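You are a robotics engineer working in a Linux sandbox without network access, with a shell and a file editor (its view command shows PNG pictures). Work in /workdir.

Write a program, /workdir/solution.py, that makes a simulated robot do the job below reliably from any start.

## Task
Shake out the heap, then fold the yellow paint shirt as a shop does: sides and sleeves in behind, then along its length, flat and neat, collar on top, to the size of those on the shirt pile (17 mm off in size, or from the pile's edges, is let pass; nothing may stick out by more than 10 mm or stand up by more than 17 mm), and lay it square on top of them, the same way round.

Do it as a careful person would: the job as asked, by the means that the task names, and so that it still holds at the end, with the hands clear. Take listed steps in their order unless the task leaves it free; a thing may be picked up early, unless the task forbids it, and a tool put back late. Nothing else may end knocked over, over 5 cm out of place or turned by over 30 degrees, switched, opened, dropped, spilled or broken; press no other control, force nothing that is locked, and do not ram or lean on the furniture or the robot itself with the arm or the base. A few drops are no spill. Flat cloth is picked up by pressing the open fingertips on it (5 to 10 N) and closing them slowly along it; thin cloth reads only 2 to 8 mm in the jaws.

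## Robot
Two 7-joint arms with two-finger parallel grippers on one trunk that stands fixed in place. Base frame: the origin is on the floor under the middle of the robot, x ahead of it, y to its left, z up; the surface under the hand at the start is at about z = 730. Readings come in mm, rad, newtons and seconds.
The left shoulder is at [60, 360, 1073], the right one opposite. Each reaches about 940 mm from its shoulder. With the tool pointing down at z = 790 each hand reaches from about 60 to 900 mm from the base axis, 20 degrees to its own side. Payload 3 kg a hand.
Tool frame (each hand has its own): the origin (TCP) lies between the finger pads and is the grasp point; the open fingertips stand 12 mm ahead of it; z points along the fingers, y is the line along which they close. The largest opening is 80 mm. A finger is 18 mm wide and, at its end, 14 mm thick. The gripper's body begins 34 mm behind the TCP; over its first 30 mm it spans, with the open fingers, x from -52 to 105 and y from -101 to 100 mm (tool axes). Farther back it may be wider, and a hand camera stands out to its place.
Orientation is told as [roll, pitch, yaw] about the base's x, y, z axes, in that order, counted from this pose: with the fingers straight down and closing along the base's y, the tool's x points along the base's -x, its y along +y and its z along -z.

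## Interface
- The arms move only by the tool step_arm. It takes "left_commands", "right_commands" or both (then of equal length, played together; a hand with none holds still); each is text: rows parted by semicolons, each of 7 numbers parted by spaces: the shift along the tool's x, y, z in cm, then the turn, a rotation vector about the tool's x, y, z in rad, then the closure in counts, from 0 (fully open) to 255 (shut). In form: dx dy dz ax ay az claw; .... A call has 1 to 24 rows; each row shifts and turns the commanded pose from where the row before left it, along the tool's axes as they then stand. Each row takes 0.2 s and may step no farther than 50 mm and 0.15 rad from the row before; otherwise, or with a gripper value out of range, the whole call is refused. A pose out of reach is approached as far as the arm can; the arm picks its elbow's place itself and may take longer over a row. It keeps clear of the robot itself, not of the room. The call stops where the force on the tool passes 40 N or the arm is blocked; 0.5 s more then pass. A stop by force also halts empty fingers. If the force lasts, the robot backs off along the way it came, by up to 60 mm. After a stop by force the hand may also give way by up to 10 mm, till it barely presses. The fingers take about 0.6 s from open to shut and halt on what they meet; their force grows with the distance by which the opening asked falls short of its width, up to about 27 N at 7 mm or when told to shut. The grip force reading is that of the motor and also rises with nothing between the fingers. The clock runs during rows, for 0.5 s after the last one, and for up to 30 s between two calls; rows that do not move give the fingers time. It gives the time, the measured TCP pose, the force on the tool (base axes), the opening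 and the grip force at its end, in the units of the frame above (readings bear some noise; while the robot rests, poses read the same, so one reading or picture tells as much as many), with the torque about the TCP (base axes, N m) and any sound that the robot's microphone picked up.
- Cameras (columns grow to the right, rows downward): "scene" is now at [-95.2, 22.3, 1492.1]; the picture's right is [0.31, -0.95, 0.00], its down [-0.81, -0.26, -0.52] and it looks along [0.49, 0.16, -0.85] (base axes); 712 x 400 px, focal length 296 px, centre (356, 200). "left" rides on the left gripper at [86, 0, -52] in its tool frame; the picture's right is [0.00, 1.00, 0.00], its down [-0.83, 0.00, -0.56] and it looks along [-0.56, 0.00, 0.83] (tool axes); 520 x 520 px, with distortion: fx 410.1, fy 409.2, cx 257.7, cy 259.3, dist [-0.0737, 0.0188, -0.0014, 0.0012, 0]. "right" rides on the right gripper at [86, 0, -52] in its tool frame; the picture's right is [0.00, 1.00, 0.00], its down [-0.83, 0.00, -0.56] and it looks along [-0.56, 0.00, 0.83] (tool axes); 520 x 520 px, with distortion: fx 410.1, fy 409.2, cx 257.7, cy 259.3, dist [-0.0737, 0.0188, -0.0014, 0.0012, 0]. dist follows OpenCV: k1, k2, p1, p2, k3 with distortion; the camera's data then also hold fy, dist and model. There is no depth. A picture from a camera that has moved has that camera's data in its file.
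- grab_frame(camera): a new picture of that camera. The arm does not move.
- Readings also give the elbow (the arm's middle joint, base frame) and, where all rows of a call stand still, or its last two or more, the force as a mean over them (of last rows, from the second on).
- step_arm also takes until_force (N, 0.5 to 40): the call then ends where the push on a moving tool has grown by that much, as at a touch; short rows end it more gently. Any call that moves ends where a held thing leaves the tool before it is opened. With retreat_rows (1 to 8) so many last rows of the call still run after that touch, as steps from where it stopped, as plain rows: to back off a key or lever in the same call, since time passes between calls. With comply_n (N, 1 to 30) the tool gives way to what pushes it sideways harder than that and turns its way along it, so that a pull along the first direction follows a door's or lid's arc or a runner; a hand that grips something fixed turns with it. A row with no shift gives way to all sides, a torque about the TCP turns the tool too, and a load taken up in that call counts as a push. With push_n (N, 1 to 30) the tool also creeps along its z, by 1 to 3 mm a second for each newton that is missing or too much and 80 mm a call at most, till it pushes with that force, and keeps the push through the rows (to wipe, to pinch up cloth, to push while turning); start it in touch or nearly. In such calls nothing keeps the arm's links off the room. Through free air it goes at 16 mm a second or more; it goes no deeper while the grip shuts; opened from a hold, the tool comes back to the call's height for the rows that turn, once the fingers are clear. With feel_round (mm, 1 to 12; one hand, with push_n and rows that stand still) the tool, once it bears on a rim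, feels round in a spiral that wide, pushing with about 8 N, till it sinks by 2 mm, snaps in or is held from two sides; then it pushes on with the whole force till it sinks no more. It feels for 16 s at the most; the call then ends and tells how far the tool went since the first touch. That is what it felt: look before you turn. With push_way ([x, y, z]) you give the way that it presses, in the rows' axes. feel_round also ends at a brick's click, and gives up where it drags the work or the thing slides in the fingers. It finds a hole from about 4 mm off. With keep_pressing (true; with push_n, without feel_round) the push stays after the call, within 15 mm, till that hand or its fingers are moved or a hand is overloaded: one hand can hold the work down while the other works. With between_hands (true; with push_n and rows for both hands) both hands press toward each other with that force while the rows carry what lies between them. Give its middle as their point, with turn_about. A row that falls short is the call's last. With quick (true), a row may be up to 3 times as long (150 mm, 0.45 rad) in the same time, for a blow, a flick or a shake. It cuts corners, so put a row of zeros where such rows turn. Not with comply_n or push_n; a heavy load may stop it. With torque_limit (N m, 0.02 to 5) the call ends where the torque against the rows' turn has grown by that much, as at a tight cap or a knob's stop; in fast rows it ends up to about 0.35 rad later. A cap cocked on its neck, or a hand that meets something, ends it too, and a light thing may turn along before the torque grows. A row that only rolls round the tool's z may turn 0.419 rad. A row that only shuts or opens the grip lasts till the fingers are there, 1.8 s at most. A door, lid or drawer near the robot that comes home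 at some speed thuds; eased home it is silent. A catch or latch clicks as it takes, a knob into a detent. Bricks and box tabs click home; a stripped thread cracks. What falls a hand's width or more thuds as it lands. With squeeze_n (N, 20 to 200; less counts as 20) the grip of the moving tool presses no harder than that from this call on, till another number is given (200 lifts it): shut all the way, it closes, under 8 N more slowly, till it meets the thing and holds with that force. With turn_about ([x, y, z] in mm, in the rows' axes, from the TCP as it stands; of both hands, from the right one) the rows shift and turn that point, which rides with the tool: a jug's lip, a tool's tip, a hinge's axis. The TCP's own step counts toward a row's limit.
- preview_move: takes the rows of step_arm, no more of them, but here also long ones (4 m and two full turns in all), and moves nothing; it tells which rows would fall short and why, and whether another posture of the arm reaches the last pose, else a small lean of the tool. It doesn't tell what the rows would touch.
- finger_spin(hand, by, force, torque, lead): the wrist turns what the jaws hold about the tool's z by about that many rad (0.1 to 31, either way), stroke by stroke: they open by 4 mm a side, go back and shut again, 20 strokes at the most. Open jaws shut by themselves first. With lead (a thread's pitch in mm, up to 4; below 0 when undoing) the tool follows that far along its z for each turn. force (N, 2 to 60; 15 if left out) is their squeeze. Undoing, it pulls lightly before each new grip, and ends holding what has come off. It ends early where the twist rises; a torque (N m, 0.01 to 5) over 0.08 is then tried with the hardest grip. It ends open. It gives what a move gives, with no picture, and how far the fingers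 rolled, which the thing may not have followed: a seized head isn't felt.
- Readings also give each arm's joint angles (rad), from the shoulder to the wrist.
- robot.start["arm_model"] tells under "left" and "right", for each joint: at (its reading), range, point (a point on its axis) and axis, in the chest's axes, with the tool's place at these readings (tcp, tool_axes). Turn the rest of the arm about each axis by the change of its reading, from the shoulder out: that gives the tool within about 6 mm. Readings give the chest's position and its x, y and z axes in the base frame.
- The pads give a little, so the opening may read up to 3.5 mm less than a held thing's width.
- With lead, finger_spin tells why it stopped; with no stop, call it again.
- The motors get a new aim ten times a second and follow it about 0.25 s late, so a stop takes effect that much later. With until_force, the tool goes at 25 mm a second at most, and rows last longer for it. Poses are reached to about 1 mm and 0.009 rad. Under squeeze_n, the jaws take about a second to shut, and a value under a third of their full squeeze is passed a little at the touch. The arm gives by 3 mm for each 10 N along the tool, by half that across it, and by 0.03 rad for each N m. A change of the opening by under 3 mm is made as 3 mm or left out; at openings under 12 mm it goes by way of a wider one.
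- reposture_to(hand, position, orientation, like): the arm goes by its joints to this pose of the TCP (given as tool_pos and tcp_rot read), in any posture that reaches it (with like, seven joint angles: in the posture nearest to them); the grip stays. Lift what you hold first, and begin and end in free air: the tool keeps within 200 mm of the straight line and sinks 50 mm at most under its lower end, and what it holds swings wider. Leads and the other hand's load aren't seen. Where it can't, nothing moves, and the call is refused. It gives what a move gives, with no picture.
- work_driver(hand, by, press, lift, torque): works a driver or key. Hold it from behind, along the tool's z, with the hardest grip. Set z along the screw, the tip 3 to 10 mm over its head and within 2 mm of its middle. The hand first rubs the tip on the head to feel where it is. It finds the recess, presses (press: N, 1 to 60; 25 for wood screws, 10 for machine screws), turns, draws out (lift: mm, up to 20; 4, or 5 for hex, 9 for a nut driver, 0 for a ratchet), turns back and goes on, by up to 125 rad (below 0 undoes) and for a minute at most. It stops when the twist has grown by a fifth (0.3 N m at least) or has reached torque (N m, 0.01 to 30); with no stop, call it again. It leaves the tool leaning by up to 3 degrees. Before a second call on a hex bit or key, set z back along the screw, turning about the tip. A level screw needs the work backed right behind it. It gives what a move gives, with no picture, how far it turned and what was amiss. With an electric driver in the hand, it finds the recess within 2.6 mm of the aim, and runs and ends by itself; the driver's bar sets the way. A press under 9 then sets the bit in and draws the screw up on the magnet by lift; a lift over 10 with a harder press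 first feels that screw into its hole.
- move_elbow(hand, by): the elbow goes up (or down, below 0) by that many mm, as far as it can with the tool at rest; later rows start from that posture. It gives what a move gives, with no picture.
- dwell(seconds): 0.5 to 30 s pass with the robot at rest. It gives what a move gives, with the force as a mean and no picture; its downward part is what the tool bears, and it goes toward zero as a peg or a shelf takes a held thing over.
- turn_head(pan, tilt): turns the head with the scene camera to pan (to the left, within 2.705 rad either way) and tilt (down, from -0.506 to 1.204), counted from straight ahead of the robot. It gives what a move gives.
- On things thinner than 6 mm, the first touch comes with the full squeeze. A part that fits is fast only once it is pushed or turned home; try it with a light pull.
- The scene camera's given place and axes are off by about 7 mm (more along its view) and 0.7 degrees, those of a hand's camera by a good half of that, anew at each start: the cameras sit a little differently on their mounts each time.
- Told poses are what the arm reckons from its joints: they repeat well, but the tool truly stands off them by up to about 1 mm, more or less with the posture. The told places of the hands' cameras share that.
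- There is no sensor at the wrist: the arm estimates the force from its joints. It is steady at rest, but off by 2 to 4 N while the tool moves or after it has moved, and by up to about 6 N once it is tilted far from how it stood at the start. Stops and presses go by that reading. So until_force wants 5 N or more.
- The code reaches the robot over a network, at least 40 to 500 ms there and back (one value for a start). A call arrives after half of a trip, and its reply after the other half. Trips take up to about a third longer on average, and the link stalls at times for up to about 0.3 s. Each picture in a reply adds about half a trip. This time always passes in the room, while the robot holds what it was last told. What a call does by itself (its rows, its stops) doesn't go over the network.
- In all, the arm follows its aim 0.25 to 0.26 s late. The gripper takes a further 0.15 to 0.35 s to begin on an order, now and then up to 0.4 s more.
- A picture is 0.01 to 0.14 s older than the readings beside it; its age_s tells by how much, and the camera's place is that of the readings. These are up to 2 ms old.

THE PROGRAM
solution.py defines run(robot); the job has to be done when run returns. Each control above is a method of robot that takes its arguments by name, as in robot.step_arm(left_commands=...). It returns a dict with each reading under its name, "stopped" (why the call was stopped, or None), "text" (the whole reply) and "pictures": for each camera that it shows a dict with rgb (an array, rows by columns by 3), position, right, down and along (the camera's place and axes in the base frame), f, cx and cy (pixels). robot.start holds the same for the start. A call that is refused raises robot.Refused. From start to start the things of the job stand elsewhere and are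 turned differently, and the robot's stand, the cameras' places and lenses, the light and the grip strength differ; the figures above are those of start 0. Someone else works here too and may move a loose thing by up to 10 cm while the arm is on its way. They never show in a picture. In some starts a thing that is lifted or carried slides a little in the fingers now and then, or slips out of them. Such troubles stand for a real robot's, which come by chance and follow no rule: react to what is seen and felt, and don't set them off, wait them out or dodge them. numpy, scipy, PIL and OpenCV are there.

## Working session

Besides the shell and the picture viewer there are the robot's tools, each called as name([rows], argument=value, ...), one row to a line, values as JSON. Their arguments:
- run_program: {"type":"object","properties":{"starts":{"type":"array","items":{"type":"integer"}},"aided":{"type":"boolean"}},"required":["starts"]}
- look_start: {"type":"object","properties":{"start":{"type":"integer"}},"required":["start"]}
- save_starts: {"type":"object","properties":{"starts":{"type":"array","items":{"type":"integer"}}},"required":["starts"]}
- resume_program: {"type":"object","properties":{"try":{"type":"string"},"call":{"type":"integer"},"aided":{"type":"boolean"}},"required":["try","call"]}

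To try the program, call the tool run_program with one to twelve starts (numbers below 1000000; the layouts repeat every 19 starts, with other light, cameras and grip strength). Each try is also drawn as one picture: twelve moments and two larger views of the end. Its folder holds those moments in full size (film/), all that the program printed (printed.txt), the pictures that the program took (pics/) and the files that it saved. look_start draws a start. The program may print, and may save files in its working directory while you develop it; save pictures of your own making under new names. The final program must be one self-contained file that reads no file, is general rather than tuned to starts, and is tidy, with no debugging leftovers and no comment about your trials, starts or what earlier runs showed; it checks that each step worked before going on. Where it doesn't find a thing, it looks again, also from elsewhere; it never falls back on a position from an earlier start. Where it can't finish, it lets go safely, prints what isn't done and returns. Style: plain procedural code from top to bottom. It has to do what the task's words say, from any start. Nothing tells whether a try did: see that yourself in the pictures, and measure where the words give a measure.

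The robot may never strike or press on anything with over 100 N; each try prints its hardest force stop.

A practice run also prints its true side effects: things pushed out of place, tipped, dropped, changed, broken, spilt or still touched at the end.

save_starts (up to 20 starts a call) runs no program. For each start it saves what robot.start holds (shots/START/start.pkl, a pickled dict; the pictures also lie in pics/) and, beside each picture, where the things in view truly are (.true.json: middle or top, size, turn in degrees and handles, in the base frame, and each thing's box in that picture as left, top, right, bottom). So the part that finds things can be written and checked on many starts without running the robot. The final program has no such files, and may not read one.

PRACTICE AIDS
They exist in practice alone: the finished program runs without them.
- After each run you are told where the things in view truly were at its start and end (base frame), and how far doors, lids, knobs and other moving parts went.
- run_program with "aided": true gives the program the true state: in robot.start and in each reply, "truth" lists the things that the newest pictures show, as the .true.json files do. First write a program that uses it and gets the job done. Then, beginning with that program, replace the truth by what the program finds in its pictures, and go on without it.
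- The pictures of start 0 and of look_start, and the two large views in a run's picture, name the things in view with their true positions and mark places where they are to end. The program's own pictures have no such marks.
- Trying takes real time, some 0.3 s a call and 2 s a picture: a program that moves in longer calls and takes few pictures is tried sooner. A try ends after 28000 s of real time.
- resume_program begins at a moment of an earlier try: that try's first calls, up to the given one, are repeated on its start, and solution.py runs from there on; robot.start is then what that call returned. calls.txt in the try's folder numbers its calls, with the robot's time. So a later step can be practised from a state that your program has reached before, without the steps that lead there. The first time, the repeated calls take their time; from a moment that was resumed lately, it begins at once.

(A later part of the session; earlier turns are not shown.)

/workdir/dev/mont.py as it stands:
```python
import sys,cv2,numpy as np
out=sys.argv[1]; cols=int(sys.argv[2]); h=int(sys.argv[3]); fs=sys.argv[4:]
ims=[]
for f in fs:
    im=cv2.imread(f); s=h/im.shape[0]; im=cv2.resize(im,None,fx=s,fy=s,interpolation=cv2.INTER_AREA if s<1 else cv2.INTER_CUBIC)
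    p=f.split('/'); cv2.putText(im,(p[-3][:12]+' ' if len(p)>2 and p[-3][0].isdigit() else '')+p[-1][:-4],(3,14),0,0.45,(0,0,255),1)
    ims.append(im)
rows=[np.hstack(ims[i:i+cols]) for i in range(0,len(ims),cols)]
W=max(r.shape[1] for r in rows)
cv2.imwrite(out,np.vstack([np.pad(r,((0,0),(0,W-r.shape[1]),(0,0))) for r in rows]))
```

```bash
cd /workdir; for s in 4 1 3 7; do echo == $s; grep -E "^\[|length|tip" runs/003_start$s/printed.txt | sed -e 's/ pics=.*//; s/stop=None//' | tr '\n' ';' | cut -c1-1900; echo; done; python3 dev/mont.py /tmp/m.png 7 220 $(for s in 4 3 7 1; do ls runs/003_start$s/pics/*scene.png | tail -n 7; done);  python3 dev/mont.py /tmp/m2.png 6 330 $(for s in 4 3 7 1; do ls runs/003_start$s/pics/*t.png | tail -n 6; done)
```

```text
== 4
[2] over t=4.2 real=6 ;[3] down t=5.4 real=17 ;[4] close t=8.4 real=79 ;[5] lift t=12.9 real=171 ;[6] shake t=17.3 real=274 ;[7] snap scene  t=17.3 real=278 ;length 305.3718505868294;[8] lay t=21.3 real=369 ;[9] snap scene  t=21.3 real=373 ;[10] look t=24.7 real=424 ;[11] snap right  t=24.7 real=427 ;tip [389.85656114 -26.50931833 733.        ] [361.96822755 -15.04958353 733.        ] [367.60147053   6.87969923 733.        ];[12] over t=27.0 real=461 ;[13] near t=28.0 real=477 ;[14] press t=29.7 real=500 ;[15] close t=39.7 real=650 ;[16] snap right  t=39.7 real=655 ;[17] open t=41.3 real=680 ;[18] lift t=45.3 real=742 ;[19] shake t=51.2 real=811 ;[20] snap scene  t=51.2 real=815 ;length 538.7422452902239;[21] lay t=55.1 real=861 ;[22] snap scene  t=55.1 real=864 ;[23] look t=58.1 real=903 ;[24] snap left  t=58.1 real=907 ;tip [459.63632394 101.69906295 733.        ] [464.24315561 124.28314806 733.        ] [458.81977687 104.02584477 733.        ];[25] over t=59.7 real=927 ;[26] near t=61.5 real=950 ;[27] press t=63.1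 real=973 ;[28] close t=66.3 real=1023 ;[29] snap left  t=66.3 real=1025 ;[30] open t=67.9 real=1049 ;[31] lift t=72.0 real=1108 ;[32] shake t=76.7 real=1185 ;[33] snap scene  t=76.7 real=1189 ;length 509.0367120849328;[34] lay t=80.8 real=1245 ;[35] snap scene  t=80.8 real=1248 ;[36] look t=83.9 real=1285 ;[37] snap right  t=83.9 real=1288 ;tip [425.61403824 -83.65807975 733.        ] [402.19687949 -67.93451286 733.        ] [408.5177595  -46.57256416 733.        ];[38] over t=86.5 real=1320 ;[39] near t=87.5 real=1333 ;[40] press t=89.2 real=1353 ;[41] close t=92.4 real=1399 ;[42] snap right  t=92.4 real=1403 ;[43] spread t=95.5 real=1433 ;[44] snap scene  t=95.5 real=1436 ;

== 1
[2] over t=4.2 real=6 ;[3] down t=6.2 real=29 ;[4] close t=9.2 real=87 ;[5] lift t=13.7 real=180 ;[6] shake t=18.1 real=294 ;[7] snap scene  t=18.1 real=299 ;length 297.60543893395766;[8] lay t=22.1 real=391 ;[9] snap scene  t=22.1 real=394 ;[10] look t=24.9 real=436 ;[11] snap right  t=24.9 real=440 ;tip [420.85938576  48.40341029 733.        ] [419.49429656  23.61616104 733.        ] [425.01867459  46.04533738 733.        ];[12] over t=26.5 real=461 ;[13] near t=27.8 real=482 ;[14] close t=29.2 real=504 ;[15] snap right  t=29.2 real=507 ;[16] open t=30.9 real=525 ;[17] lift t=34.0 real=552 ;[18] shake t=39.2 real=559 ;[19] snap scene  t=39.2 real=560 ;length 741.7039543445712;[20] lay t=40.2 real=562 ;[21] snap scene  t=40.2 real=563 ;[22] look t=42.2 real=565 ;[23] snap left  t=42.2 real=567 ;tip [533.17522263 262.94559438 733.        ] [585.07991155 241.22875495 733.        ] [573.94340811 223.83750175 733.        ];[24] over t=44.6 real=580 ;[25] near t=46.2 real=608 ;[26] close t=49.3 real=674 ;[27] snap left  t=49.3 real=678 ;[28] open t=51.9 real=733 ;[29] lift t=56.1 real=812 ;[30] shake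 t=60.9 real=883 ;[31] snap scene  t=60.9 real=887 ;length 362.9528098763624;[32] lay t=64.8 real=953 ;[33] snap scene  t=64.8 real=957 ;[34] look t=68.4 real=1016 ;[35] snap right  t=68.4 real=1020 ;tip [420.85510478  52.07843443 733.        ] [369.31095443  54.97456911 733.        ] [389.83178046  63.95786749 733.        ];[36] over t=71.0 real=1059 ;[37] near t=72.6 real=1085 ;[38] close t=75.3 real=1139 ;[39] snap right  t=75.3 real=1144 ;[40] spread t=77.8 real=1212 stop=stopped in row 9 (left hand): the force on the tool passed its limit at 47 N (the readings are from after the stop); the commanded pose is now the measured one;[41] snap scene  t=77.8 real=1216 ;

== 3
[2] over t=3.0 real=5 ;[3] down t=4.2 real=17 ;[4] close t=8.7 real=99 ;[5] lift t=12.2 real=176 ;[6] shake t=17.7 real=314 ;[7] snap scene  t=17.7 real=318 ;length 172.37552628940466;[8] lay t=21.4 real=400 ;[9] snap scene  t=21.4 real=403 ;[10] look t=23.5 real=436 ;[11] snap right  t=23.5 real=439 ;tip [ 619.60054147 -162.99667101  733.        ] [ 676.77187296 -135.21172001  733.        ] [ 655.32495557 -126.6176413   733.        ];[12] over t=25.0 real=462 ;[13] near t=27.0 real=496 ;[14] close t=30.3 real=550 ;[15] snap right  t=30.3 real=553 ;[16] open t=32.0 real=574 ;[17] lift t=36.1 real=639 ;[18] shake t=41.6 real=717 ;[19] snap scene  t=41.6 real=720 ;length 392.97274147723067;[20] lay t=45.0 real=774 ;[21] snap scene  t=45.0 real=777 ;[22] look t=46.9 real=805 ;[23] snap left  t=46.9 real=809 ;tip [578.6266994  177.88368487 733.        ] [537.66518723 183.02044258 733.        ] [541.51595039 163.56304393 733.        ];[24] over t=48.4 real=829 ;[25] near t=50.0 real=849 ;[26] close t=53.4 real=906 ;[27] snap left  t=53.4 real=909 ;[28] open t=55.2 real=938 ;[29] lift t=59.1 real=992 ;[30]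 shake t=64.7 real=1061 ;[31] snap scene  t=64.7 real=1064 ;length 414.7806547524633;[32] lay t=68.3 real=1113 ;[33] snap scene  t=68.3 real=1116 ;[34] look t=70.3 real=1151 ;[35] snap right  t=70.3 real=1154 ;tip [ 559.00352862 -160.56976112  733.        ] [ 566.53690345 -168.99991255  733.        ] [ 555.94337848 -149.04197689  733.        ];[36] over t=72.0 real=1181 ;[37] near t=73.5 real=1207 ;[38] close t=76.7 real=1251 ;[39] snap right  t=76.7 real=1255 ;[40] spread t=79.7 real=1289 ;[41] snap scene  t=79.7 real=1293 ;

== 7
[2] over t=4.1 real=5 ;[3] down t=6.0 real=27 ;[4] close t=10.4 real=119 ;[5] lift t=14.9 real=219 ;[6] shake t=19.1 real=319 ;[7] snap scene  t=19.1 real=323 ;length 306.7673853276044;[8] lay t=23.1 real=407 ;[9] snap scene  t=23.1 real=411 ;[10] look t=26.5 real=462 ;[11] snap right  t=26.5 real=466 ;tip [384.28589897 -15.32771575 733.        ] [373.2820012  -22.13343991 733.        ] [ 3.79367471e+02 -8.78670718e-02  7.33000000e+02];[12] over t=28.1 real=492 ;[13] near t=29.9 real=517 ;[14] press t=31.5 real=542 ;[15] close t=33.7 real=572 ;[16] snap right  t=33.7 real=575 ;[17] open t=35.5 real=602 ;[18] lift t=39.4 real=669 ;[19] shake t=45.5 real=739 ;[20] snap scene  t=45.5 real=743 ;length 532.226306437848;[21] lay t=49.6 real=794 ;[22] snap scene  t=49.6 real=796 ;[23] look t=52.5 real=835 ;[24] snap left  t=52.5 real=838 ;tip [441.04723344 132.36377255 733.        ] [427.71897732 144.53684641 733.        ] [429.54878784 123.47896674 733.        ];[25] over t=54.9 real=867 ;[26] near t=55.9 real=881 ;[27] press t=57.6 real=904 ;[28] close t=66.2 real=1021 ;[29] snap left  t=66.2 real=1025 ;[30] open t=68.0 real=1049 ;[31] lift t=71.8 real=1098 ;[32] shake t=76.5 real=1162 ;[33] snap scene  t=76.5 real=1166 ;length 557.795614391024;[34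] lay t=81.2 real=1227 ;[35] snap scene  t=81.2 real=1231 ;[36] look t=83.6 real=1256 ;[37] snap right  t=83.6 real=1259 ;tip [490.11585443 -57.70375559 733.        ] [466.89817925 -59.142922   733.        ] [467.42463945 -41.05170507 733.        ];[38] over t=85.2 real=1274 ;[39] near t=86.2 real=1284 ;[40] press t=87.9 real=1303 ;[41] close t=90.8 real=1336 ;[42] snap right  t=90.8 real=1339 ;[43] spread t=93.9 real=1377 ;[44] snap scene  t=93.9 real=1381 ;
```

View /tmp/m.png

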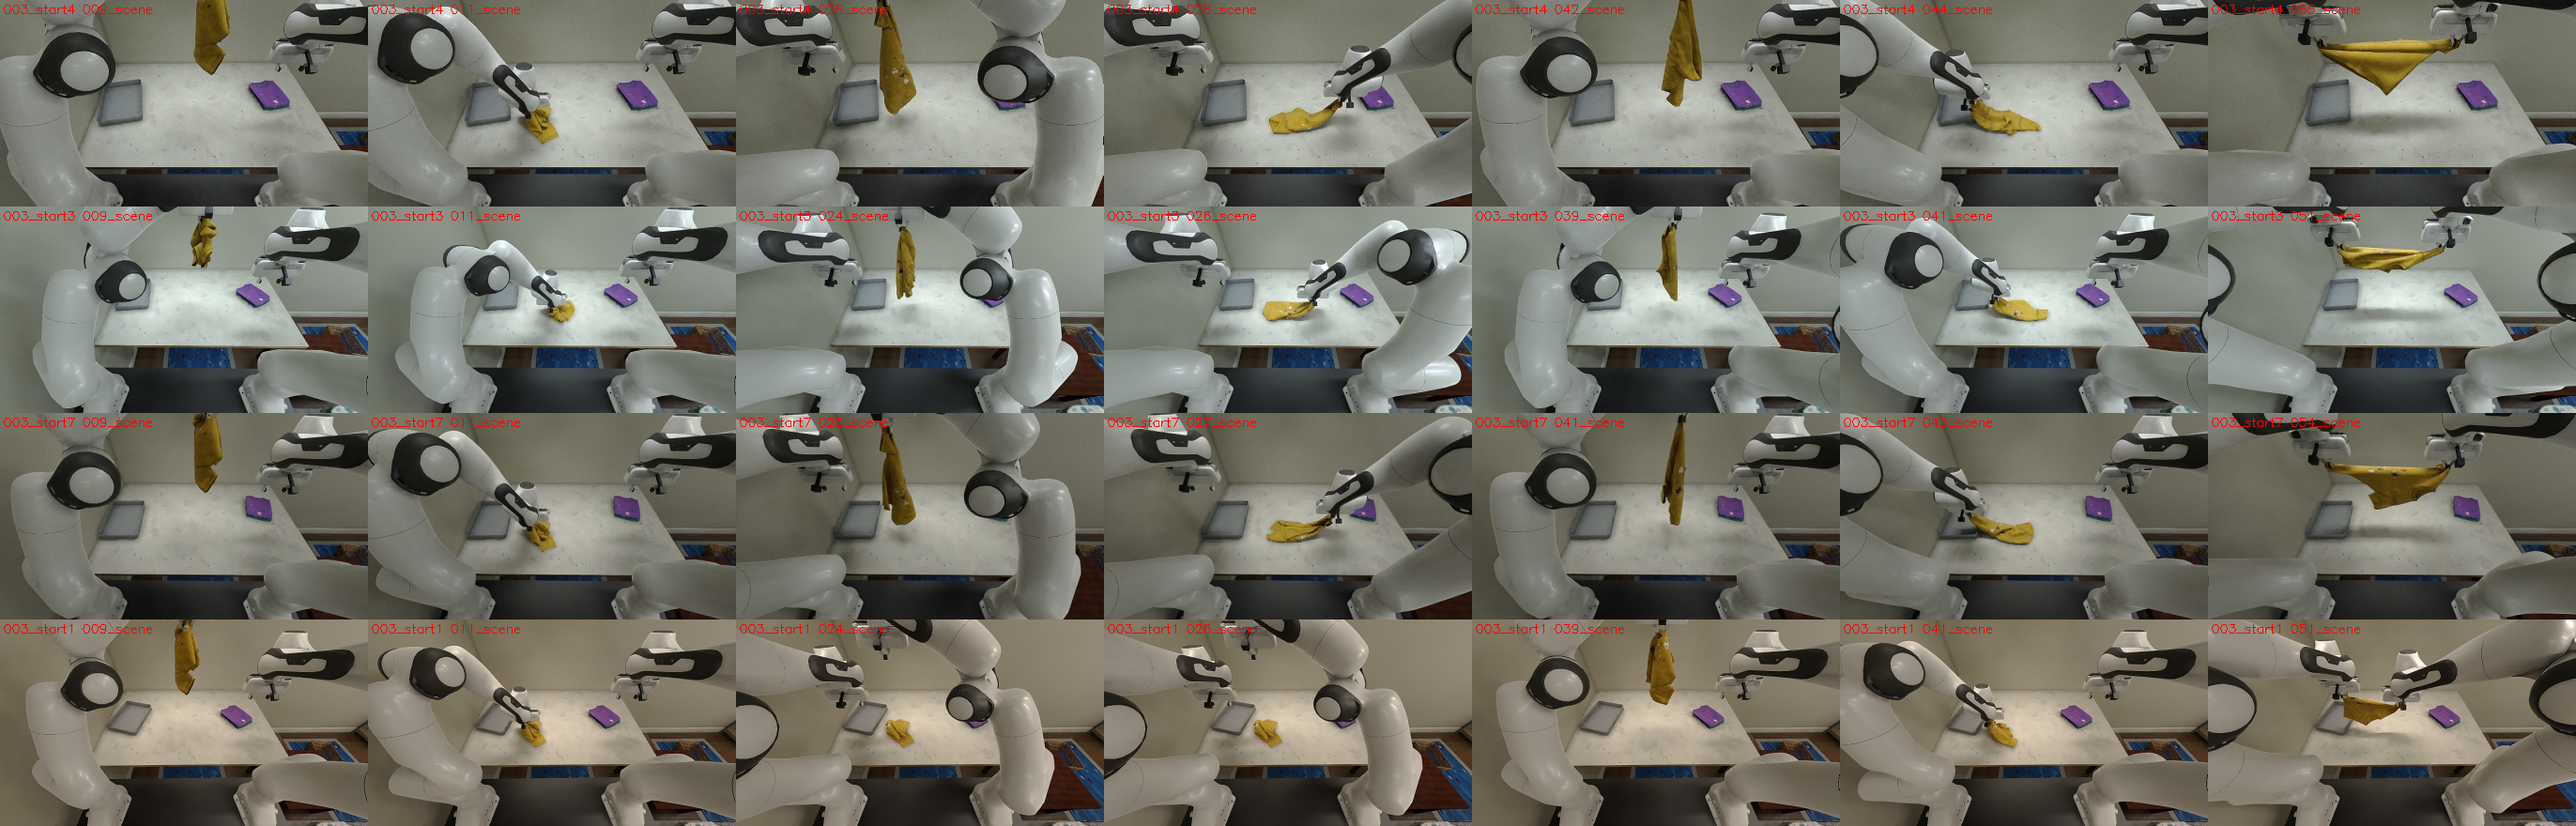

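View /tmp/m2.png

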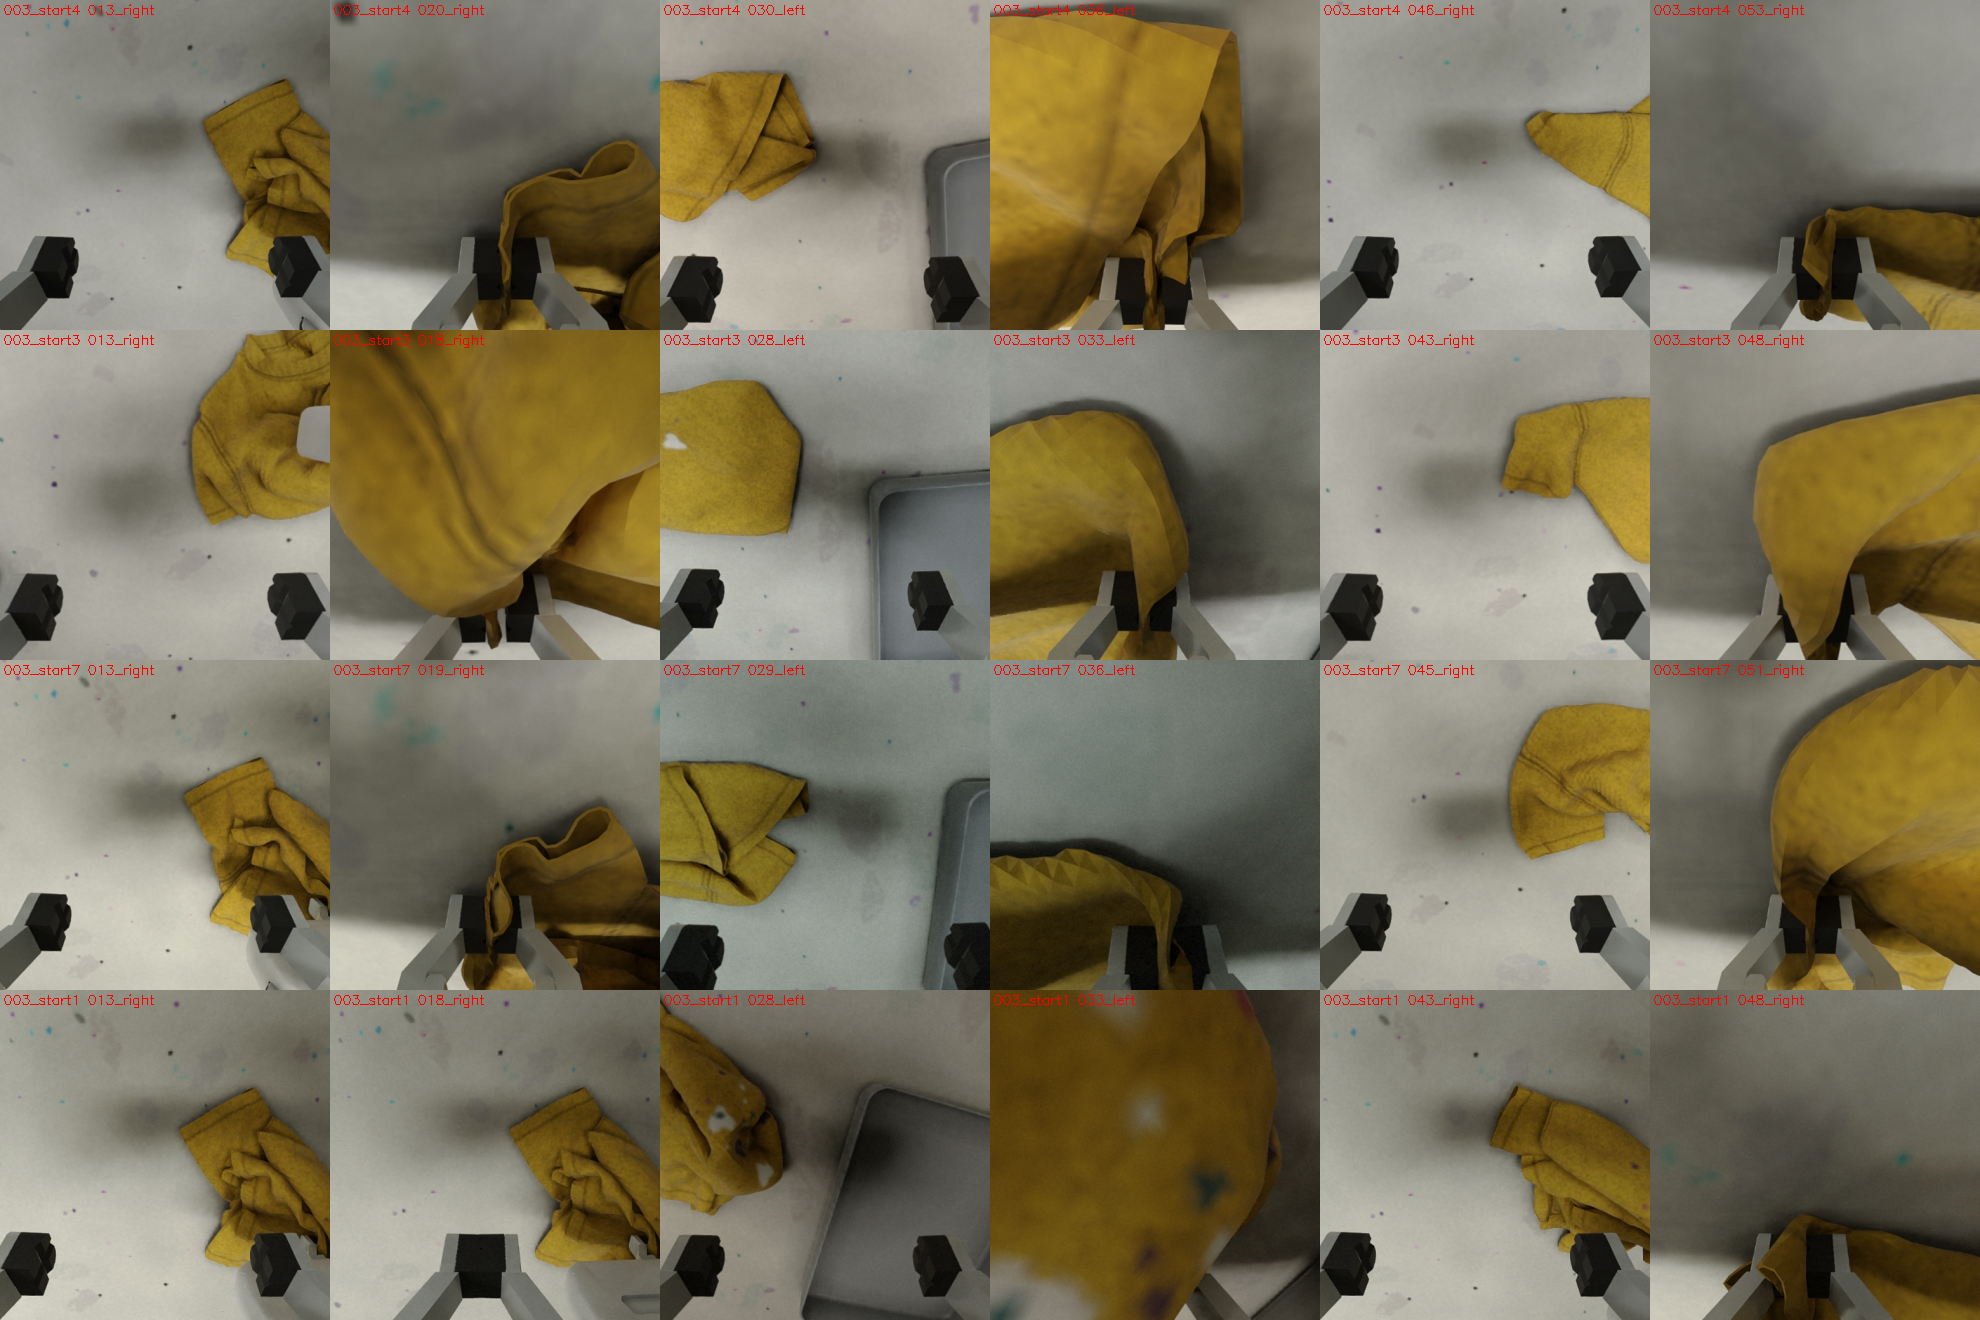

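```bash
cd /workdir; grep -A2 -E "^\[(8|10|12|13|14|17)\]" runs/003_start1/printed.txt | cut -c1-130 | grep -v "^--"; for s in 4 7 3; do echo == $s; grep -A3 -E "^\[[0-9]+\] snap scene" runs/003_start$s/printed.txt | grep -E " T " | sed -e "s/.*'own_corners'//" | sed -n '1p;3p;5p'; done; grep -A2 -E "^\[(13|14|15|18|19|21)\]" runs/003_start4/printed.txt | cut -c1-130 | grep -v -E "^--|left"
python3 - <<'E'
import cv2,numpy as np
fs=['4/pics/009','4/pics/025','4/pics/042','7/pics/025','7/pics/041','3/pics/024','3/pics/039']
ims=[cv2.resize(cv2.imread(f'/workdir/runs/003_start{f}_scene.png')[0:250,250:470],None,fx=1.3,fy=1.3,interpolation=cv2.INTER_CUBIC) for f in fs]
cv2.imwrite('/tmp/m.png',np.hstack(ims))
E
```

```text
[8] lay t=22.1 real=391 stop=None pics=[]
     left [520.5, 167.3, 819.0] [0.0, -0.002, 0.0] F [-0.8, -0.6, -0.7] w 8.4 g 32.7
     right [448.7, -401.7, 1099.9] [0.0, 0.0, 0.002] F [0.0, -0.2, 1.7] w 80.0 g 0.1
[10] look t=24.9 real=436 stop=None pics=[]
     left [521.0, 168.2, 819.3] [0.002, -0.002, 0.002] F [-1.1, -0.7, -0.2] w 8.4 g 33.2
     right [422.8, 4.4, 954.4] [-0.002, 0.291, -0.004] F [-1.6, -0.4, 1.8] w 80.0 g 0.1
[12] over t=26.5 real=461 stop=None pics=[]
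     left [520.8, 167.7, 819.2] [0.002, -0.002, 0.0] F [-1.0, -0.5, 0.1] w 8.4 g 33.1
     right [423.1, 4.4, 954.7] [0.002, 0.29, -0.003] F [-1.3, 0.0, 2.3] w 75.0 g 0.1
[13] near t=27.8 real=482 stop=None pics=[]
     left [520.8, 167.8, 819.3] [0.002, -0.002, 0.002] F [-1.0, -0.4, 0.1] w 8.4 g 32.4
     right [423.1, 4.4, 954.0] [0.002, 0.29, -0.003] F [-0.9, 0.1, 2.2] w 60.1 g 0.1
[14] close t=29.2 real=504 stop=None pics=[]
     left [520.8, 167.8, 819.2] [0.002, -0.002, 0.002] F [-1.0, -0.4, 0.2] w 8.4 g 32.4
     right [423.2, 4.4, 954.0] [0.002, 0.29, -0.003] F [-1.1, -0.1, 2.3] w 0.0 g 21.7
[17] lift t=34.0 real=552 stop=None pics=[]
     left [462.8, 358.7, 1048.6] [-0.002, 0.0, 0.0] F [0.4, -0.2, -0.9] w 79.4 g 0.1
     right [499.0, 140.0, 1279.0] [-0.002, 0.063, -0.003] F [-0.6, -1.2, 1.9] w 0.0 g 21.9
== 4
: [[410.0, -99.0, 1236.0], [451.0, -71.0, 1276.0], [533.0, -108.0, 1225.0], [378.0, -72.0, 1134.0]], 'lies_open': 0.13, 'neck': [571.0, -45.0, 1256.0]}
: [[536.0, 152.0, 1017.0], [419.0, 142.0, 850.0], [455.0, 153.0, 872.0], [472.0, 122.0, 1326.0]], 'lies_open': 0.12, 'neck': [532.0, 107.0, 1105.0]}
: [[399.0, -157.0, 1096.0], [457.0, -64.0, 1357.0], [477.0, -73.0, 1367.0], [439.0, -92.0, 916.0]], 'lies_open': 0.1, 'neck': [521.0, -127.0, 1151.0]}
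== 7
: [[411.0, -106.0, 1234.0], [454.0, -59.0, 1279.0], [530.0, -113.0, 1225.0], [384.0, -70.0, 1133.0]], 'lies_open': 0.13, 'neck': [558.0, -52.0, 1250.0]}
: [[396.0, 161.0, 1011.0], [443.0, 135.0, 847.0], [503.0, 162.0, 868.0], [468.0, 122.0, 1325.0]], 'lies_open': 0.12, 'neck': [549.0, 103.0, 1109.0]}
: [[502.0, -121.0, 1149.0], [484.0, -73.0, 1353.0], [428.0, -26.0, 1026.0], [537.0, -101.0, 908.0]], 'lies_open': 0.12, 'neck': [436.0, -74.0, 939.0]}
== 3
: [[616.0, -52.0, 1168.0], [570.0, -84.0, 1207.0], [492.0, -43.0, 1155.0], [641.0, -87.0, 1064.0]], 'lies_open': 0.12, 'neck': [476.0, -103.0, 1178.0]}
: [[535.0, 39.0, 1024.0], [600.0, 121.0, 851.0], [560.0, 83.0, 874.0], [575.0, 77.0, 1266.0]], 'lies_open': 0.11, 'neck': [522.0, 42.0, 1071.0]}
: [[608.0, -39.0, 1023.0], [588.0, -65.0, 1222.0], [578.0, -26.0, 1236.0], [559.0, -108.0, 868.0]], 'lies_open': 0.1, 'neck': [584.0, -21.0, 1031.0]}
[13] near t=28.0 real=477 stop=None pics=[]
     right [367.3, 6.7, 752.2] [0.002, -0.002, 0.001] F [0.0, 2.1, 0.8] w 60.0 g 0.0
[14] press t=29.7 real=500 stop=None pics=[]
     right [367.8, 6.2, 745.0] [0.004, -0.002, 0.001] F [-0.3, 1.9, 2.8] w 60.0 g 0.1
[15] close t=39.7 real=650 stop=None pics=[]
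     right [368.2, 7.2, 744.7] [0.002, 0.002, -0.003] F [1.3, 2.2, 6.7] w 4.1 g 13.3
[18] lift t=45.3 real=742 stop=None pics=[]
     right [463.3, 122.6, 1339.9] [-0.002, -0.005, -0.004] F [-1.4, 0.1, 2.2] w 4.1 g 13.6
[19] shake t=51.2 real=811 stop=None pics=[]
     right [463.3, 123.0, 1339.5] [0.0, -0.005, -0.004] F [-1.3, 0.8, 2.3] w 4.1 g 14.3
[21] lay t=55.1 real=861 stop=None pics=[]
     right [472.7, -249.3, 893.1] [0.002, -0.005, -0.002] F [-0.3, 0.9, 1.4] w 4.1 g 13.3[ WARN:0@0.043] global loadsave.cpp:275 findDecoder imread_('/workdir/runs/003_start4/pics/025_scene.png'): can't open/read file: check file path/integrity
Traceback (most recent call last):
  File "<stdin>", line 3, in <module>
TypeError: 'NoneType' object is not subscriptable
```

View /tmp/m.png

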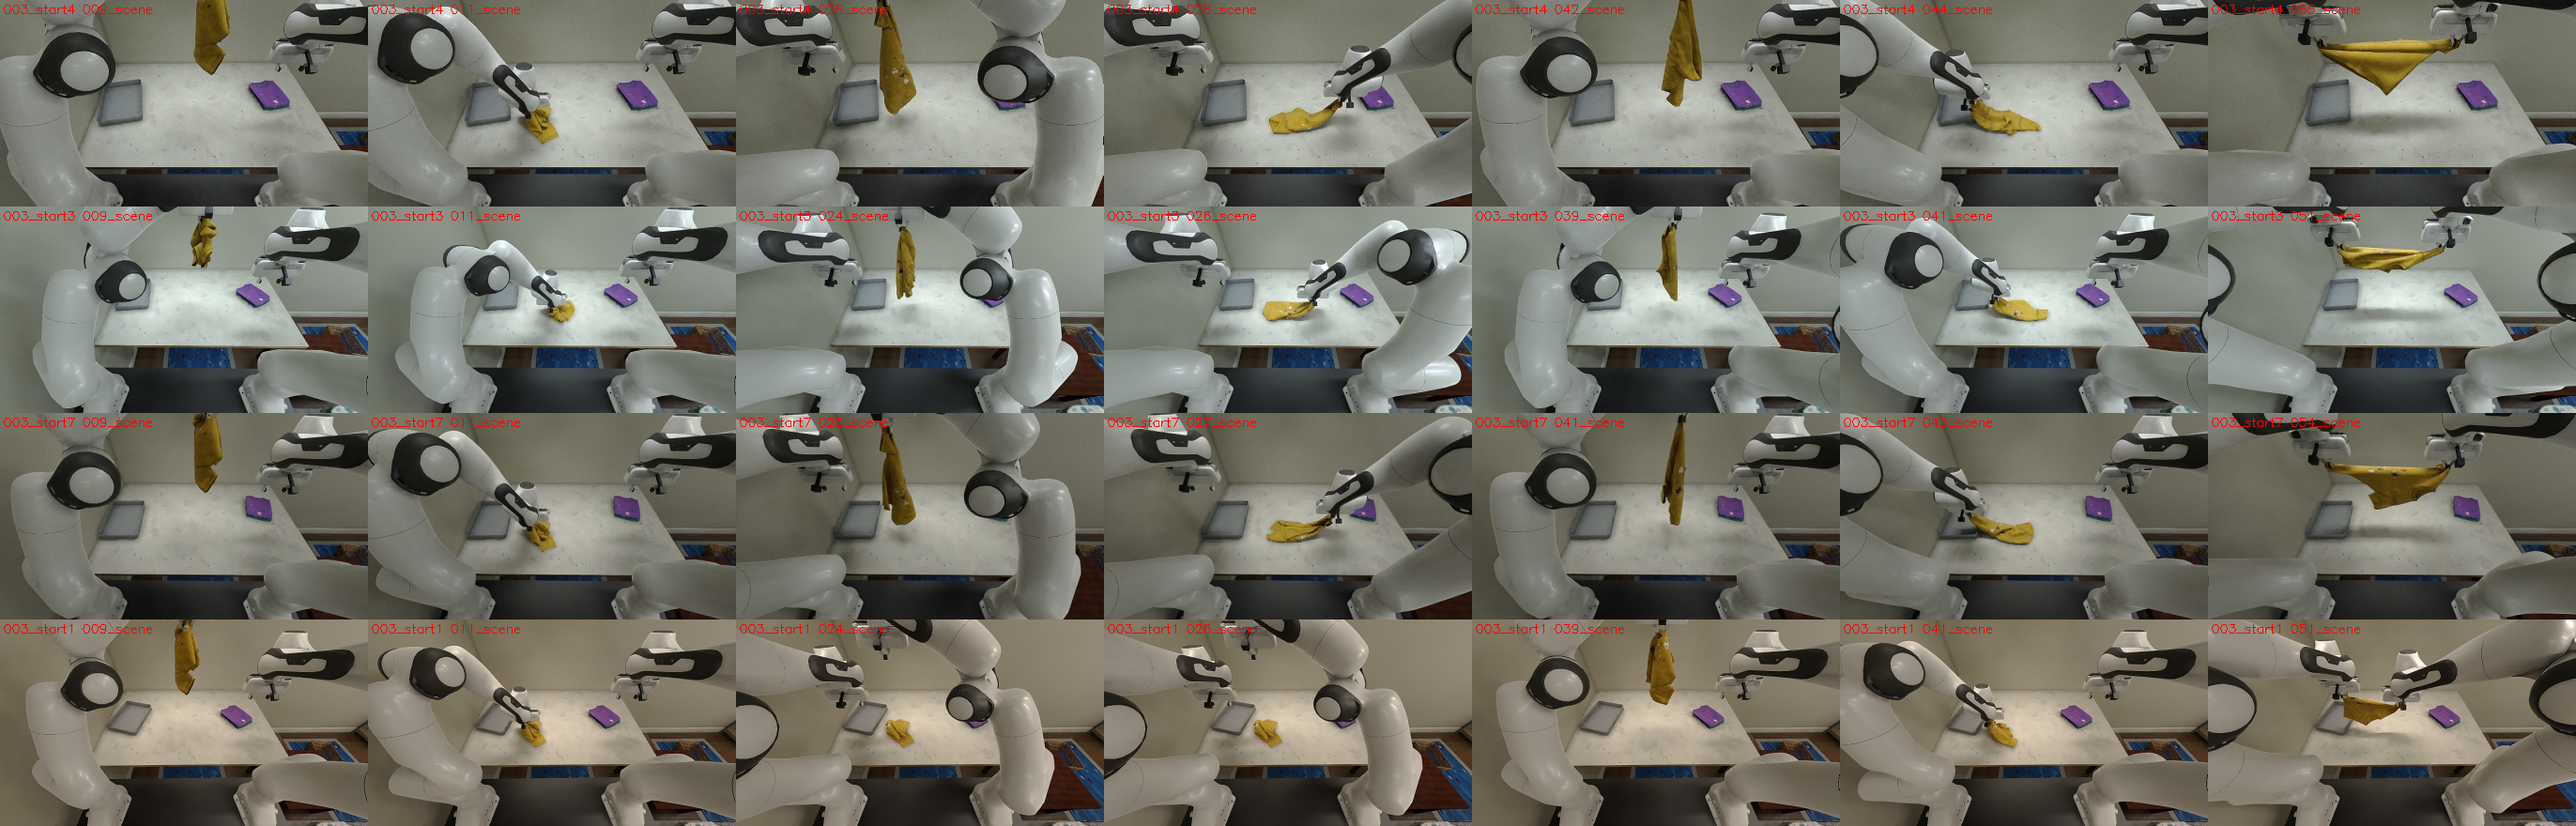

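```bash
cd /workdir/dev; cat > lib1.py <<'E'
import time, json, pickle
import numpy as np, cv2
from scipy.spatial.transform import Rotation as Rot

R0 = np.diag([-1.0, 1.0, -1.0])
TABLE = 730.0
HANDS = ('left', 'right')
SIDE = {'left': 1, 'right': -1}
OTHER = {'left': 'right', 'right': 'left'}
UP = np.array([0, 0, 1.0])
class S: pass
def rpy(r=0, p=0, y=0):
    return Rot.from_euler('xyz', [r, p, y]).as_matrix() @ R0
def turn(v): return Rot.from_rotvec(v).as_matrix()
def unit(v): v = np.asarray(v, float); return v/np.linalg.norm(v)
def claw(w): return int(round(255*(1-w/80)))
def log(*a):
    with open('log.txt', 'a') as f: print(*a, file=f)
def begin(robot):
    S.robot = robot; S.last = robot.start; S.t0 = time.time(); S.n = 0
    S.claw = {h: (255 if robot.start[h+'_width'] < 15 else claw(robot.start[h+'_width'])) for h in HANDS}
    np.set_printoptions(precision=1, suppress=True, linewidth=200)
def pose(h):
    return np.array(S.last[h+'_tool_pos'], float), rpy(*S.last[h+'_tcp_rot'])
def show(tag=''):
    r = S.last
    log(f"[{S.n}] {tag} t={r['time_s']} real={time.time()-S.t0:.0f}", r['stopped'] or '')
    for h in HANDS:
        log('    ', h, r[h+'_tool_pos'], r[h+'_tcp_rot'], 'F', r[h+'_force'], 'w', r[h+'_width'], 'g', r[h+'_grasp_force'], 'q', r[h+'_joint angles'])
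    for l in r['text'].split('\n'):
        if not l.startswith(('left_', 'right_', 'chest', 'head', 'time_s', 'left joints', 'right joints')): log('     !', l[:300])
    for th in r.get('truth', []):
        if 'yellow' in th['name']: log('     T', {k: v for k, v in th.items() if k not in ('name', 'box', 'corners')})
def call(name, **kw):
    r = getattr(S.robot, name)(**kw); S.n += 1
    S.last = {**S.last, **r, 'pictures': r.get('pictures', {})}
    return r
def play(paths, tag='', **kw):
    n = len(next(iter(paths.values())))
    for i in range(0, n, 24):
        cmd = {}
        for h, path in paths.items():
            p, R = pose(h) if i == 0 else path[i-1][:2]
            rows = []
            for q, Q, c in path[i:i+24]:
                d = R.T @ (np.asarray(q) - p) / 10; a = Rot.from_matrix(R.T @ Q).as_rotvec()
                rows.append(' '.join(f'{v:.4f}' for v in (*d, *a)) + f' {int(c)}')
                p, R = np.asarray(q, float), Q; S.claw[h] = int(c)
            cmd[h+'_commands'] = ';'.join(rows)
        r = call('step_arm', **cmd, **kw)
        if r['stopped']: break
    show(tag)
    ok = True
    for h, path in paths.items():
        e = np.linalg.norm(pose(h)[0]-path[-1][0]); a = Rot.from_matrix(pose(h)[1].T@path[-1][1]).magnitude()
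        if e > 5 or a > 0.04: log(f'     SHORT {tag} {h} {e:.0f} mm {a:.2f} rad'); ok = False
    return ok
def glide(ways, tag='', step=45, rot=0.14, **kw):
    """ways: list of {hand: (pos, R, claw)}"""
    hs = [h for h in HANDS if any(h in w for w in ways)]
    cur = {h: (*pose(h), S.claw[h]) for h in hs}; paths = {h: [] for h in hs}
    for w in ways:
        n = w.get('rows', 1); T = {}
        for h in hs:
            p, R, c0 = cur[h]; t = tuple(w.get(h, ()))+(None,)*3
            q = p if t[0] is None else np.array(t[0], float); Q = R if t[1] is None else t[1]; c = c0 if t[2] is None else t[2]
            rv = Rot.from_matrix(Q @ R.T).as_rotvec()
            n = max(n, int(np.ceil(np.linalg.norm(q-p)/w.get('step', step))), int(np.ceil(np.linalg.norm(rv)/rot)))
            T[h] = p, R, q, rv, c0, c; cur[h] = q, Q, c
        for h, (p, R, q, rv, c0, c) in T.items():
            paths[h] += [(p+(q-p)*k/n, turn(rv*k/n)@R, c0+(c-c0)*k/n) for k in range(1, n+1)]
    return play(paths, tag, **kw)
def go(tag='', **kw):
    w = {h: kw.pop(h) for h in (*HANDS, 'rows') if h in kw}
    return glide([w], tag, **kw)
def snap(cam, tag=''):
    r = call('grab_frame', camera=cam); show('snap '+cam+' '+tag)
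    return r['pictures'][cam]
def truth():
    return {th['name']: th for th in S.last['truth']}
E
cat > e3.py <<'E'
def out(h, a=0.0, lean=0.0, roll=0.0):
    """camera outward, pair turned by a; lean: fingers towards the other hand"""
    return turn([0, 0, a]) @ rpy(0, 0, -SIDE[h]*np.pi/2) @ turn([0, -lean, 0]) @ turn([roll*SIDE[h], 0, 0])
def pair(c, d, a=0.0, lean=0.0, roll=0.0):
    return {h: (np.array(c, float)+turn([0, 0, a])@[0, SIDE[h]*d/2, 0], out(h, a, lean, roll)) for h in HANDS}
def run(robot):
    begin(robot)
    variant = {589: 0, 468: 1, 611: 2, 470: 3}.get(round(robot.start['left_tool_pos'][0]), 0)
    call('turn_head', pan=0.0, tilt=0.95)
    go('up', left=([450, 300, 1150], out('left')), right=([450, -300, 1150], out('right')))
    if variant == 0:
        for h in HANDS:
            s = SIDE[h]
            for k, (p, R) in enumerate([([620, s*50-60, 1050], rpy(0, 0.45, -s*0.0)), ([620, s*50-60, 900], rpy(0, 0.0, -s*0.0)), ([620, s*50-60, 1000], rpy(0, 0.3, -s*1.5)), ([600, s*50-60, 1000], rpy(0, 0.3, -s*2.9))]):
                go('cal', **{h: (p, R)}); snap(h)
            go('back', **{h: ([450, s*300, 1150], out(h))})
        snap('scene')
        go('t', right=([620, -150, 760], out('right')))
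        go('t', right=([620, -150, 744], out('right')), step=10)
        go('t', right=([620, -150, 741], out('right')))
        go('t', right=([620, -150, 738], out('right')))
        for k in range(2):
            call('step_arm', right_commands='0 0 0 0 0 0 0;0 0 0 0 0 0 0'); show('zero')
        call('step_arm', right_commands='0 0 -2 0 0 0 0;0 0 0 0 0 0 0'); show('up20')
        go('c', right=(None, None, 255)); go('o', right=(None, None, 128))
        call('step_arm', right_commands='0 0 -0.02 0 0 0 170;0 0 -0.02 0 0 0 210;0 0 -0.02 0 0 0 255'); show('creep close')
        call('step_arm', right_commands='0 0 -0.2 0 0 0 170;0 0 -0.2 0 0 0 128;0 0 -0.2 0 0 0 128'); show('creep open')
        call('step_arm', right_commands='0 0 0 0 0 0 255', squeeze_n=60); show('squeeze close')
    if variant == 1:
        for h in HANDS:
            o = OTHER[h]; s = SIDE[h]
            go('hang', **{h: ([470, 0, 1420], out(h, 0, 0.9)), o: ([470, -s*260, 1000], out(o, 0, np.pi/2))})
            go('look', **{o: ([470, -s*200, 900], out(o, 0, np.pi/2))}); snap('scene'); snap(o)
            go('look2', **{o: ([340, -s*150, 900], out(o, -s*0.7, np.pi/2))})
            go('take', **{o: ([470, 0, 900], out(o, 0, np.pi/2))})
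            go('swap', **pair([470, 0, 1200], 400, 0, 0.3))
            p = {k: pose(k) for k in HANDS}
            play({k: [(p[k][0]+[dx, 0, dz], p[k][1], 0) for dx, dz in ((0, 100), (0, 0), (0, 100), (0, 0))] for k in HANDS}, 'shake z', quick=True)
            play({k: [(p[k][0]+[dx, 0, dz], p[k][1], 0) for dx, dz in ((60, 0), (0, 0), (60, 0), (0, 0))] for k in HANDS}, 'shake x', quick=True)
            go('far', **pair([720, 0, 1180], 450, 0, 0.0, 0.3))
            go('near', **pair([300, 0, 900], 450, 0, 0.0, 0.3))
            go('near', **pair([300, 0, 1180], 450, 0, 0.0, -0.3))
            go('far', **pair([760, 0, 900], 450, 0, 0.0, -0.3))
            go('mid', **pair([500, 0, 1200], 450, 0, 0.0, 0))
    if variant == 2:
        for sg in (1, -1):
            for d, x in ((260, 480), (260, 600), (450, 500)):
                go('mid', **pair([500, 0, 1200], d, 0))
                glide([pair([500+(x-500)*k/4, -sg*50*k, 1200], d, -sg*np.pi/2*k/4, 0, 0.1*k) for k in range(1, 5)], f'rot {sg} {d} {x}')
                go(f'lay {sg} {d} {x}', **pair([x, sg*150, 880], d, -sg*np.pi/2, 0, 0.3))
                snap('scene')
                go(f'push {sg} {d} {x}', **pair([x, -sg*200, 880], d, -sg*np.pi/2, 0, -0.3))
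                glide([pair([500, 0, 1150], d, -sg*np.pi/2*k/4) for k in (3, 2, 1, 0)], 'unrot')
    if variant == 3:
        for a in (0, 0.5, 0.9, 1.25, 1.57):
            for d, lean in ((400, 0), (300, 0), (200, 0.2), (150, 0.25), (130, 0.25)):
                if d == 400: go('up', **pair([480, 0, 950], d, a))
                go(f'close a={a} d={d}', **pair([480, 0, 880], d, a, lean))
                if d == 300:
                    go(f'shift a={a}', **pair(np.array([480, 0, 880])+turn([0, 0, a])@[200, 0, 0], 330, a, lean))
                    go(f'shift- a={a}', **pair(np.array([480, 0, 880])-turn([0, 0, a])@[200, 0, 0], 330, a, lean))
        go('up', **pair([480, 0, 1000], 400, 0.8)); go('up', **pair([480, 0, 1000], 500, 0))
        for p, pitch in (([600, -500, 1050], 0), ([900, -490, 1020], -0.5), ([930, -490, 1020], -0.7), ([705, -500, 830], -0.7)):
            go('pile', right=(p, turn([0, pitch, 0])@out('right')))
E
cat lib1.py vis0.py e3.py > ../solution.py
```

```text
(no output)
```

run_program(starts=[4,1,3,7], aided=true)

```text
start 4: the program ran to its end; ended at 48 s after 33 calls; force stops 0; side effects: none; picture: runs/004_start4/film.png
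truly, at the start (base frame, mm): yellow paint shirt middle [391.0, 27.0, 762.0], its own corners (two of the hem, then the upper outer ends) [[312.0, 23.0, 731.0], [384.0, 32.0, 731.0], [440.0, -71.0, 731.0], [336.0, 104.0, 731.0]], the middle of its top edge [475.0, 5.0, 735.0], 20% lying open; laundry tray middle [590.0, 397.0, 755.0], turned 10.0 degrees; folded purple paint shirt middle [647.0, -500.0, 761.0], turned -77.0 degrees; folded teal paint shirt middle [650.0, -502.0, 740.0], turned -79.0 degrees
truly, at the end (base frame, mm): yellow paint shirt middle [391.0, 27.0, 762.0], its own corners (two of the hem, then the upper outer ends) [[312.0, 23.0, 731.0], [384.0, 32.0, 731.0], [440.0, -71.0, 731.0], [336.0, 104.0, 731.0]], the middle of its top edge [475.0, 5.0, 735.0], 20% lying open; folded purple paint shirt middle [647.0, -500.0, 761.0], turned -77.0 degrees; folded teal paint shirt middle [650.0, -502.0, 740.0], turned -79.0 degrees; laundry tray middle [590.0, 397.0, 755.0], turned 10.0 degrees

start 1: the program ran to its end; ended at 70 s after 30 calls; force stops 0; side effects: none; picture: runs/004_start1/film.png
truly, at the start (base frame, mm): yellow paint shirt middle [441.0, 77.0, 762.0], its own corners (two of the hem, then the upper outer ends) [[362.0, 73.0, 731.0], [434.0, 82.0, 731.0], [490.0, -21.0, 731.0], [386.0, 154.0, 731.0]], the middle of its top edge [525.0, 55.0, 735.0], 20% lying open; laundry tray middle [647.0, 418.0, 755.0], turned -15.0 degrees
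truly, at the end (base frame, mm): yellow paint shirt middle [440.0, 66.0, 760.0], its own corners (two of the hem, then the upper outer ends) [[362.0, 72.0, 731.0], [434.0, 80.0, 731.0], [490.0, -21.0, 731.0], [386.0, 154.0, 731.0]], the middle of its top edge [526.0, 54.0, 735.0], 21% lying open

start 3: the program ran to its end; ended at 84 s after 38 calls; force stops 0; side effects: none; picture: runs/004_start3/film.png
truly, at the start (base frame, mm): yellow paint shirt middle [485.0, 9.0, 762.0], its own corners (two of the hem, then the upper outer ends) [[564.0, 13.0, 731.0], [492.0, 4.0, 731.0], [436.0, 107.0, 731.0], [540.0, -68.0, 731.0]], the middle of its top edge [401.0, 31.0, 735.0], 20% lying open; laundry tray middle [727.0, 397.0, 755.0], turned 5.0 degrees; folded purple paint shirt middle [726.0, -529.0, 761.0], turned -56.0 degrees; folded teal paint shirt middle [728.0, -540.0, 740.0], turned -59.0 degrees
truly, at the end (base frame, mm): yellow paint shirt middle [485.0, 9.0, 762.0], its own corners (two of the hem, then the upper outer ends) [[564.0, 13.0, 731.0], [492.0, 4.0, 731.0], [436.0, 107.0, 731.0], [540.0, -68.0, 731.0]], the middle of its top edge [401.0, 31.0, 735.0], 20% lying open

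start 7: the program ran to its end; ended at 83 s after 48 calls; force stops 0; side effects: none; picture: runs/004_start7/film.png
truly, at the start (base frame, mm): yellow paint shirt middle [391.0, 27.0, 762.0], its own corners (two of the hem, then the upper outer ends) [[312.0, 23.0, 731.0], [384.0, 32.0, 731.0], [440.0, -71.0, 731.0], [336.0, 104.0, 731.0]], the middle of its top edge [475.0, 5.0, 735.0], 20% lying open; laundry tray middle [565.0, 417.0, 755.0], turned 1.0 degrees; folded purple paint shirt middle [691.0, -539.0, 761.0], turned -105.0 degrees
truly, at the end (base frame, mm): yellow paint shirt middle [391.0, 27.0, 762.0], its own corners (two of the hem, then the upper outer ends) [[312.0, 23.0, 731.0], [384.0, 32.0, 731.0], [440.0, -71.0, 731.0], [336.0, 104.0, 731.0]], the middle of its top edge [475.0, 5.0, 735.0], 20% lying open; folded purple paint shirt middle [691.0, -539.0, 761.0], turned -105.0 degrees; folded teal paint shirt middle [687.0, -548.0, 740.0], turned -108.0 degrees; laundry tray middle [565.0, 417.0, 755.0], turned 1.0 degrees
```

```bash
cd /workdir; ls runs/; ls runs/004_start4
```

```text
002_start4
003_start1
003_start3
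003_start4
003_start7
004_start1
004_start3
004_start4
004_start7
calls.txt
film
film.png
log.txt
pics
printed.txt
solution.py
```

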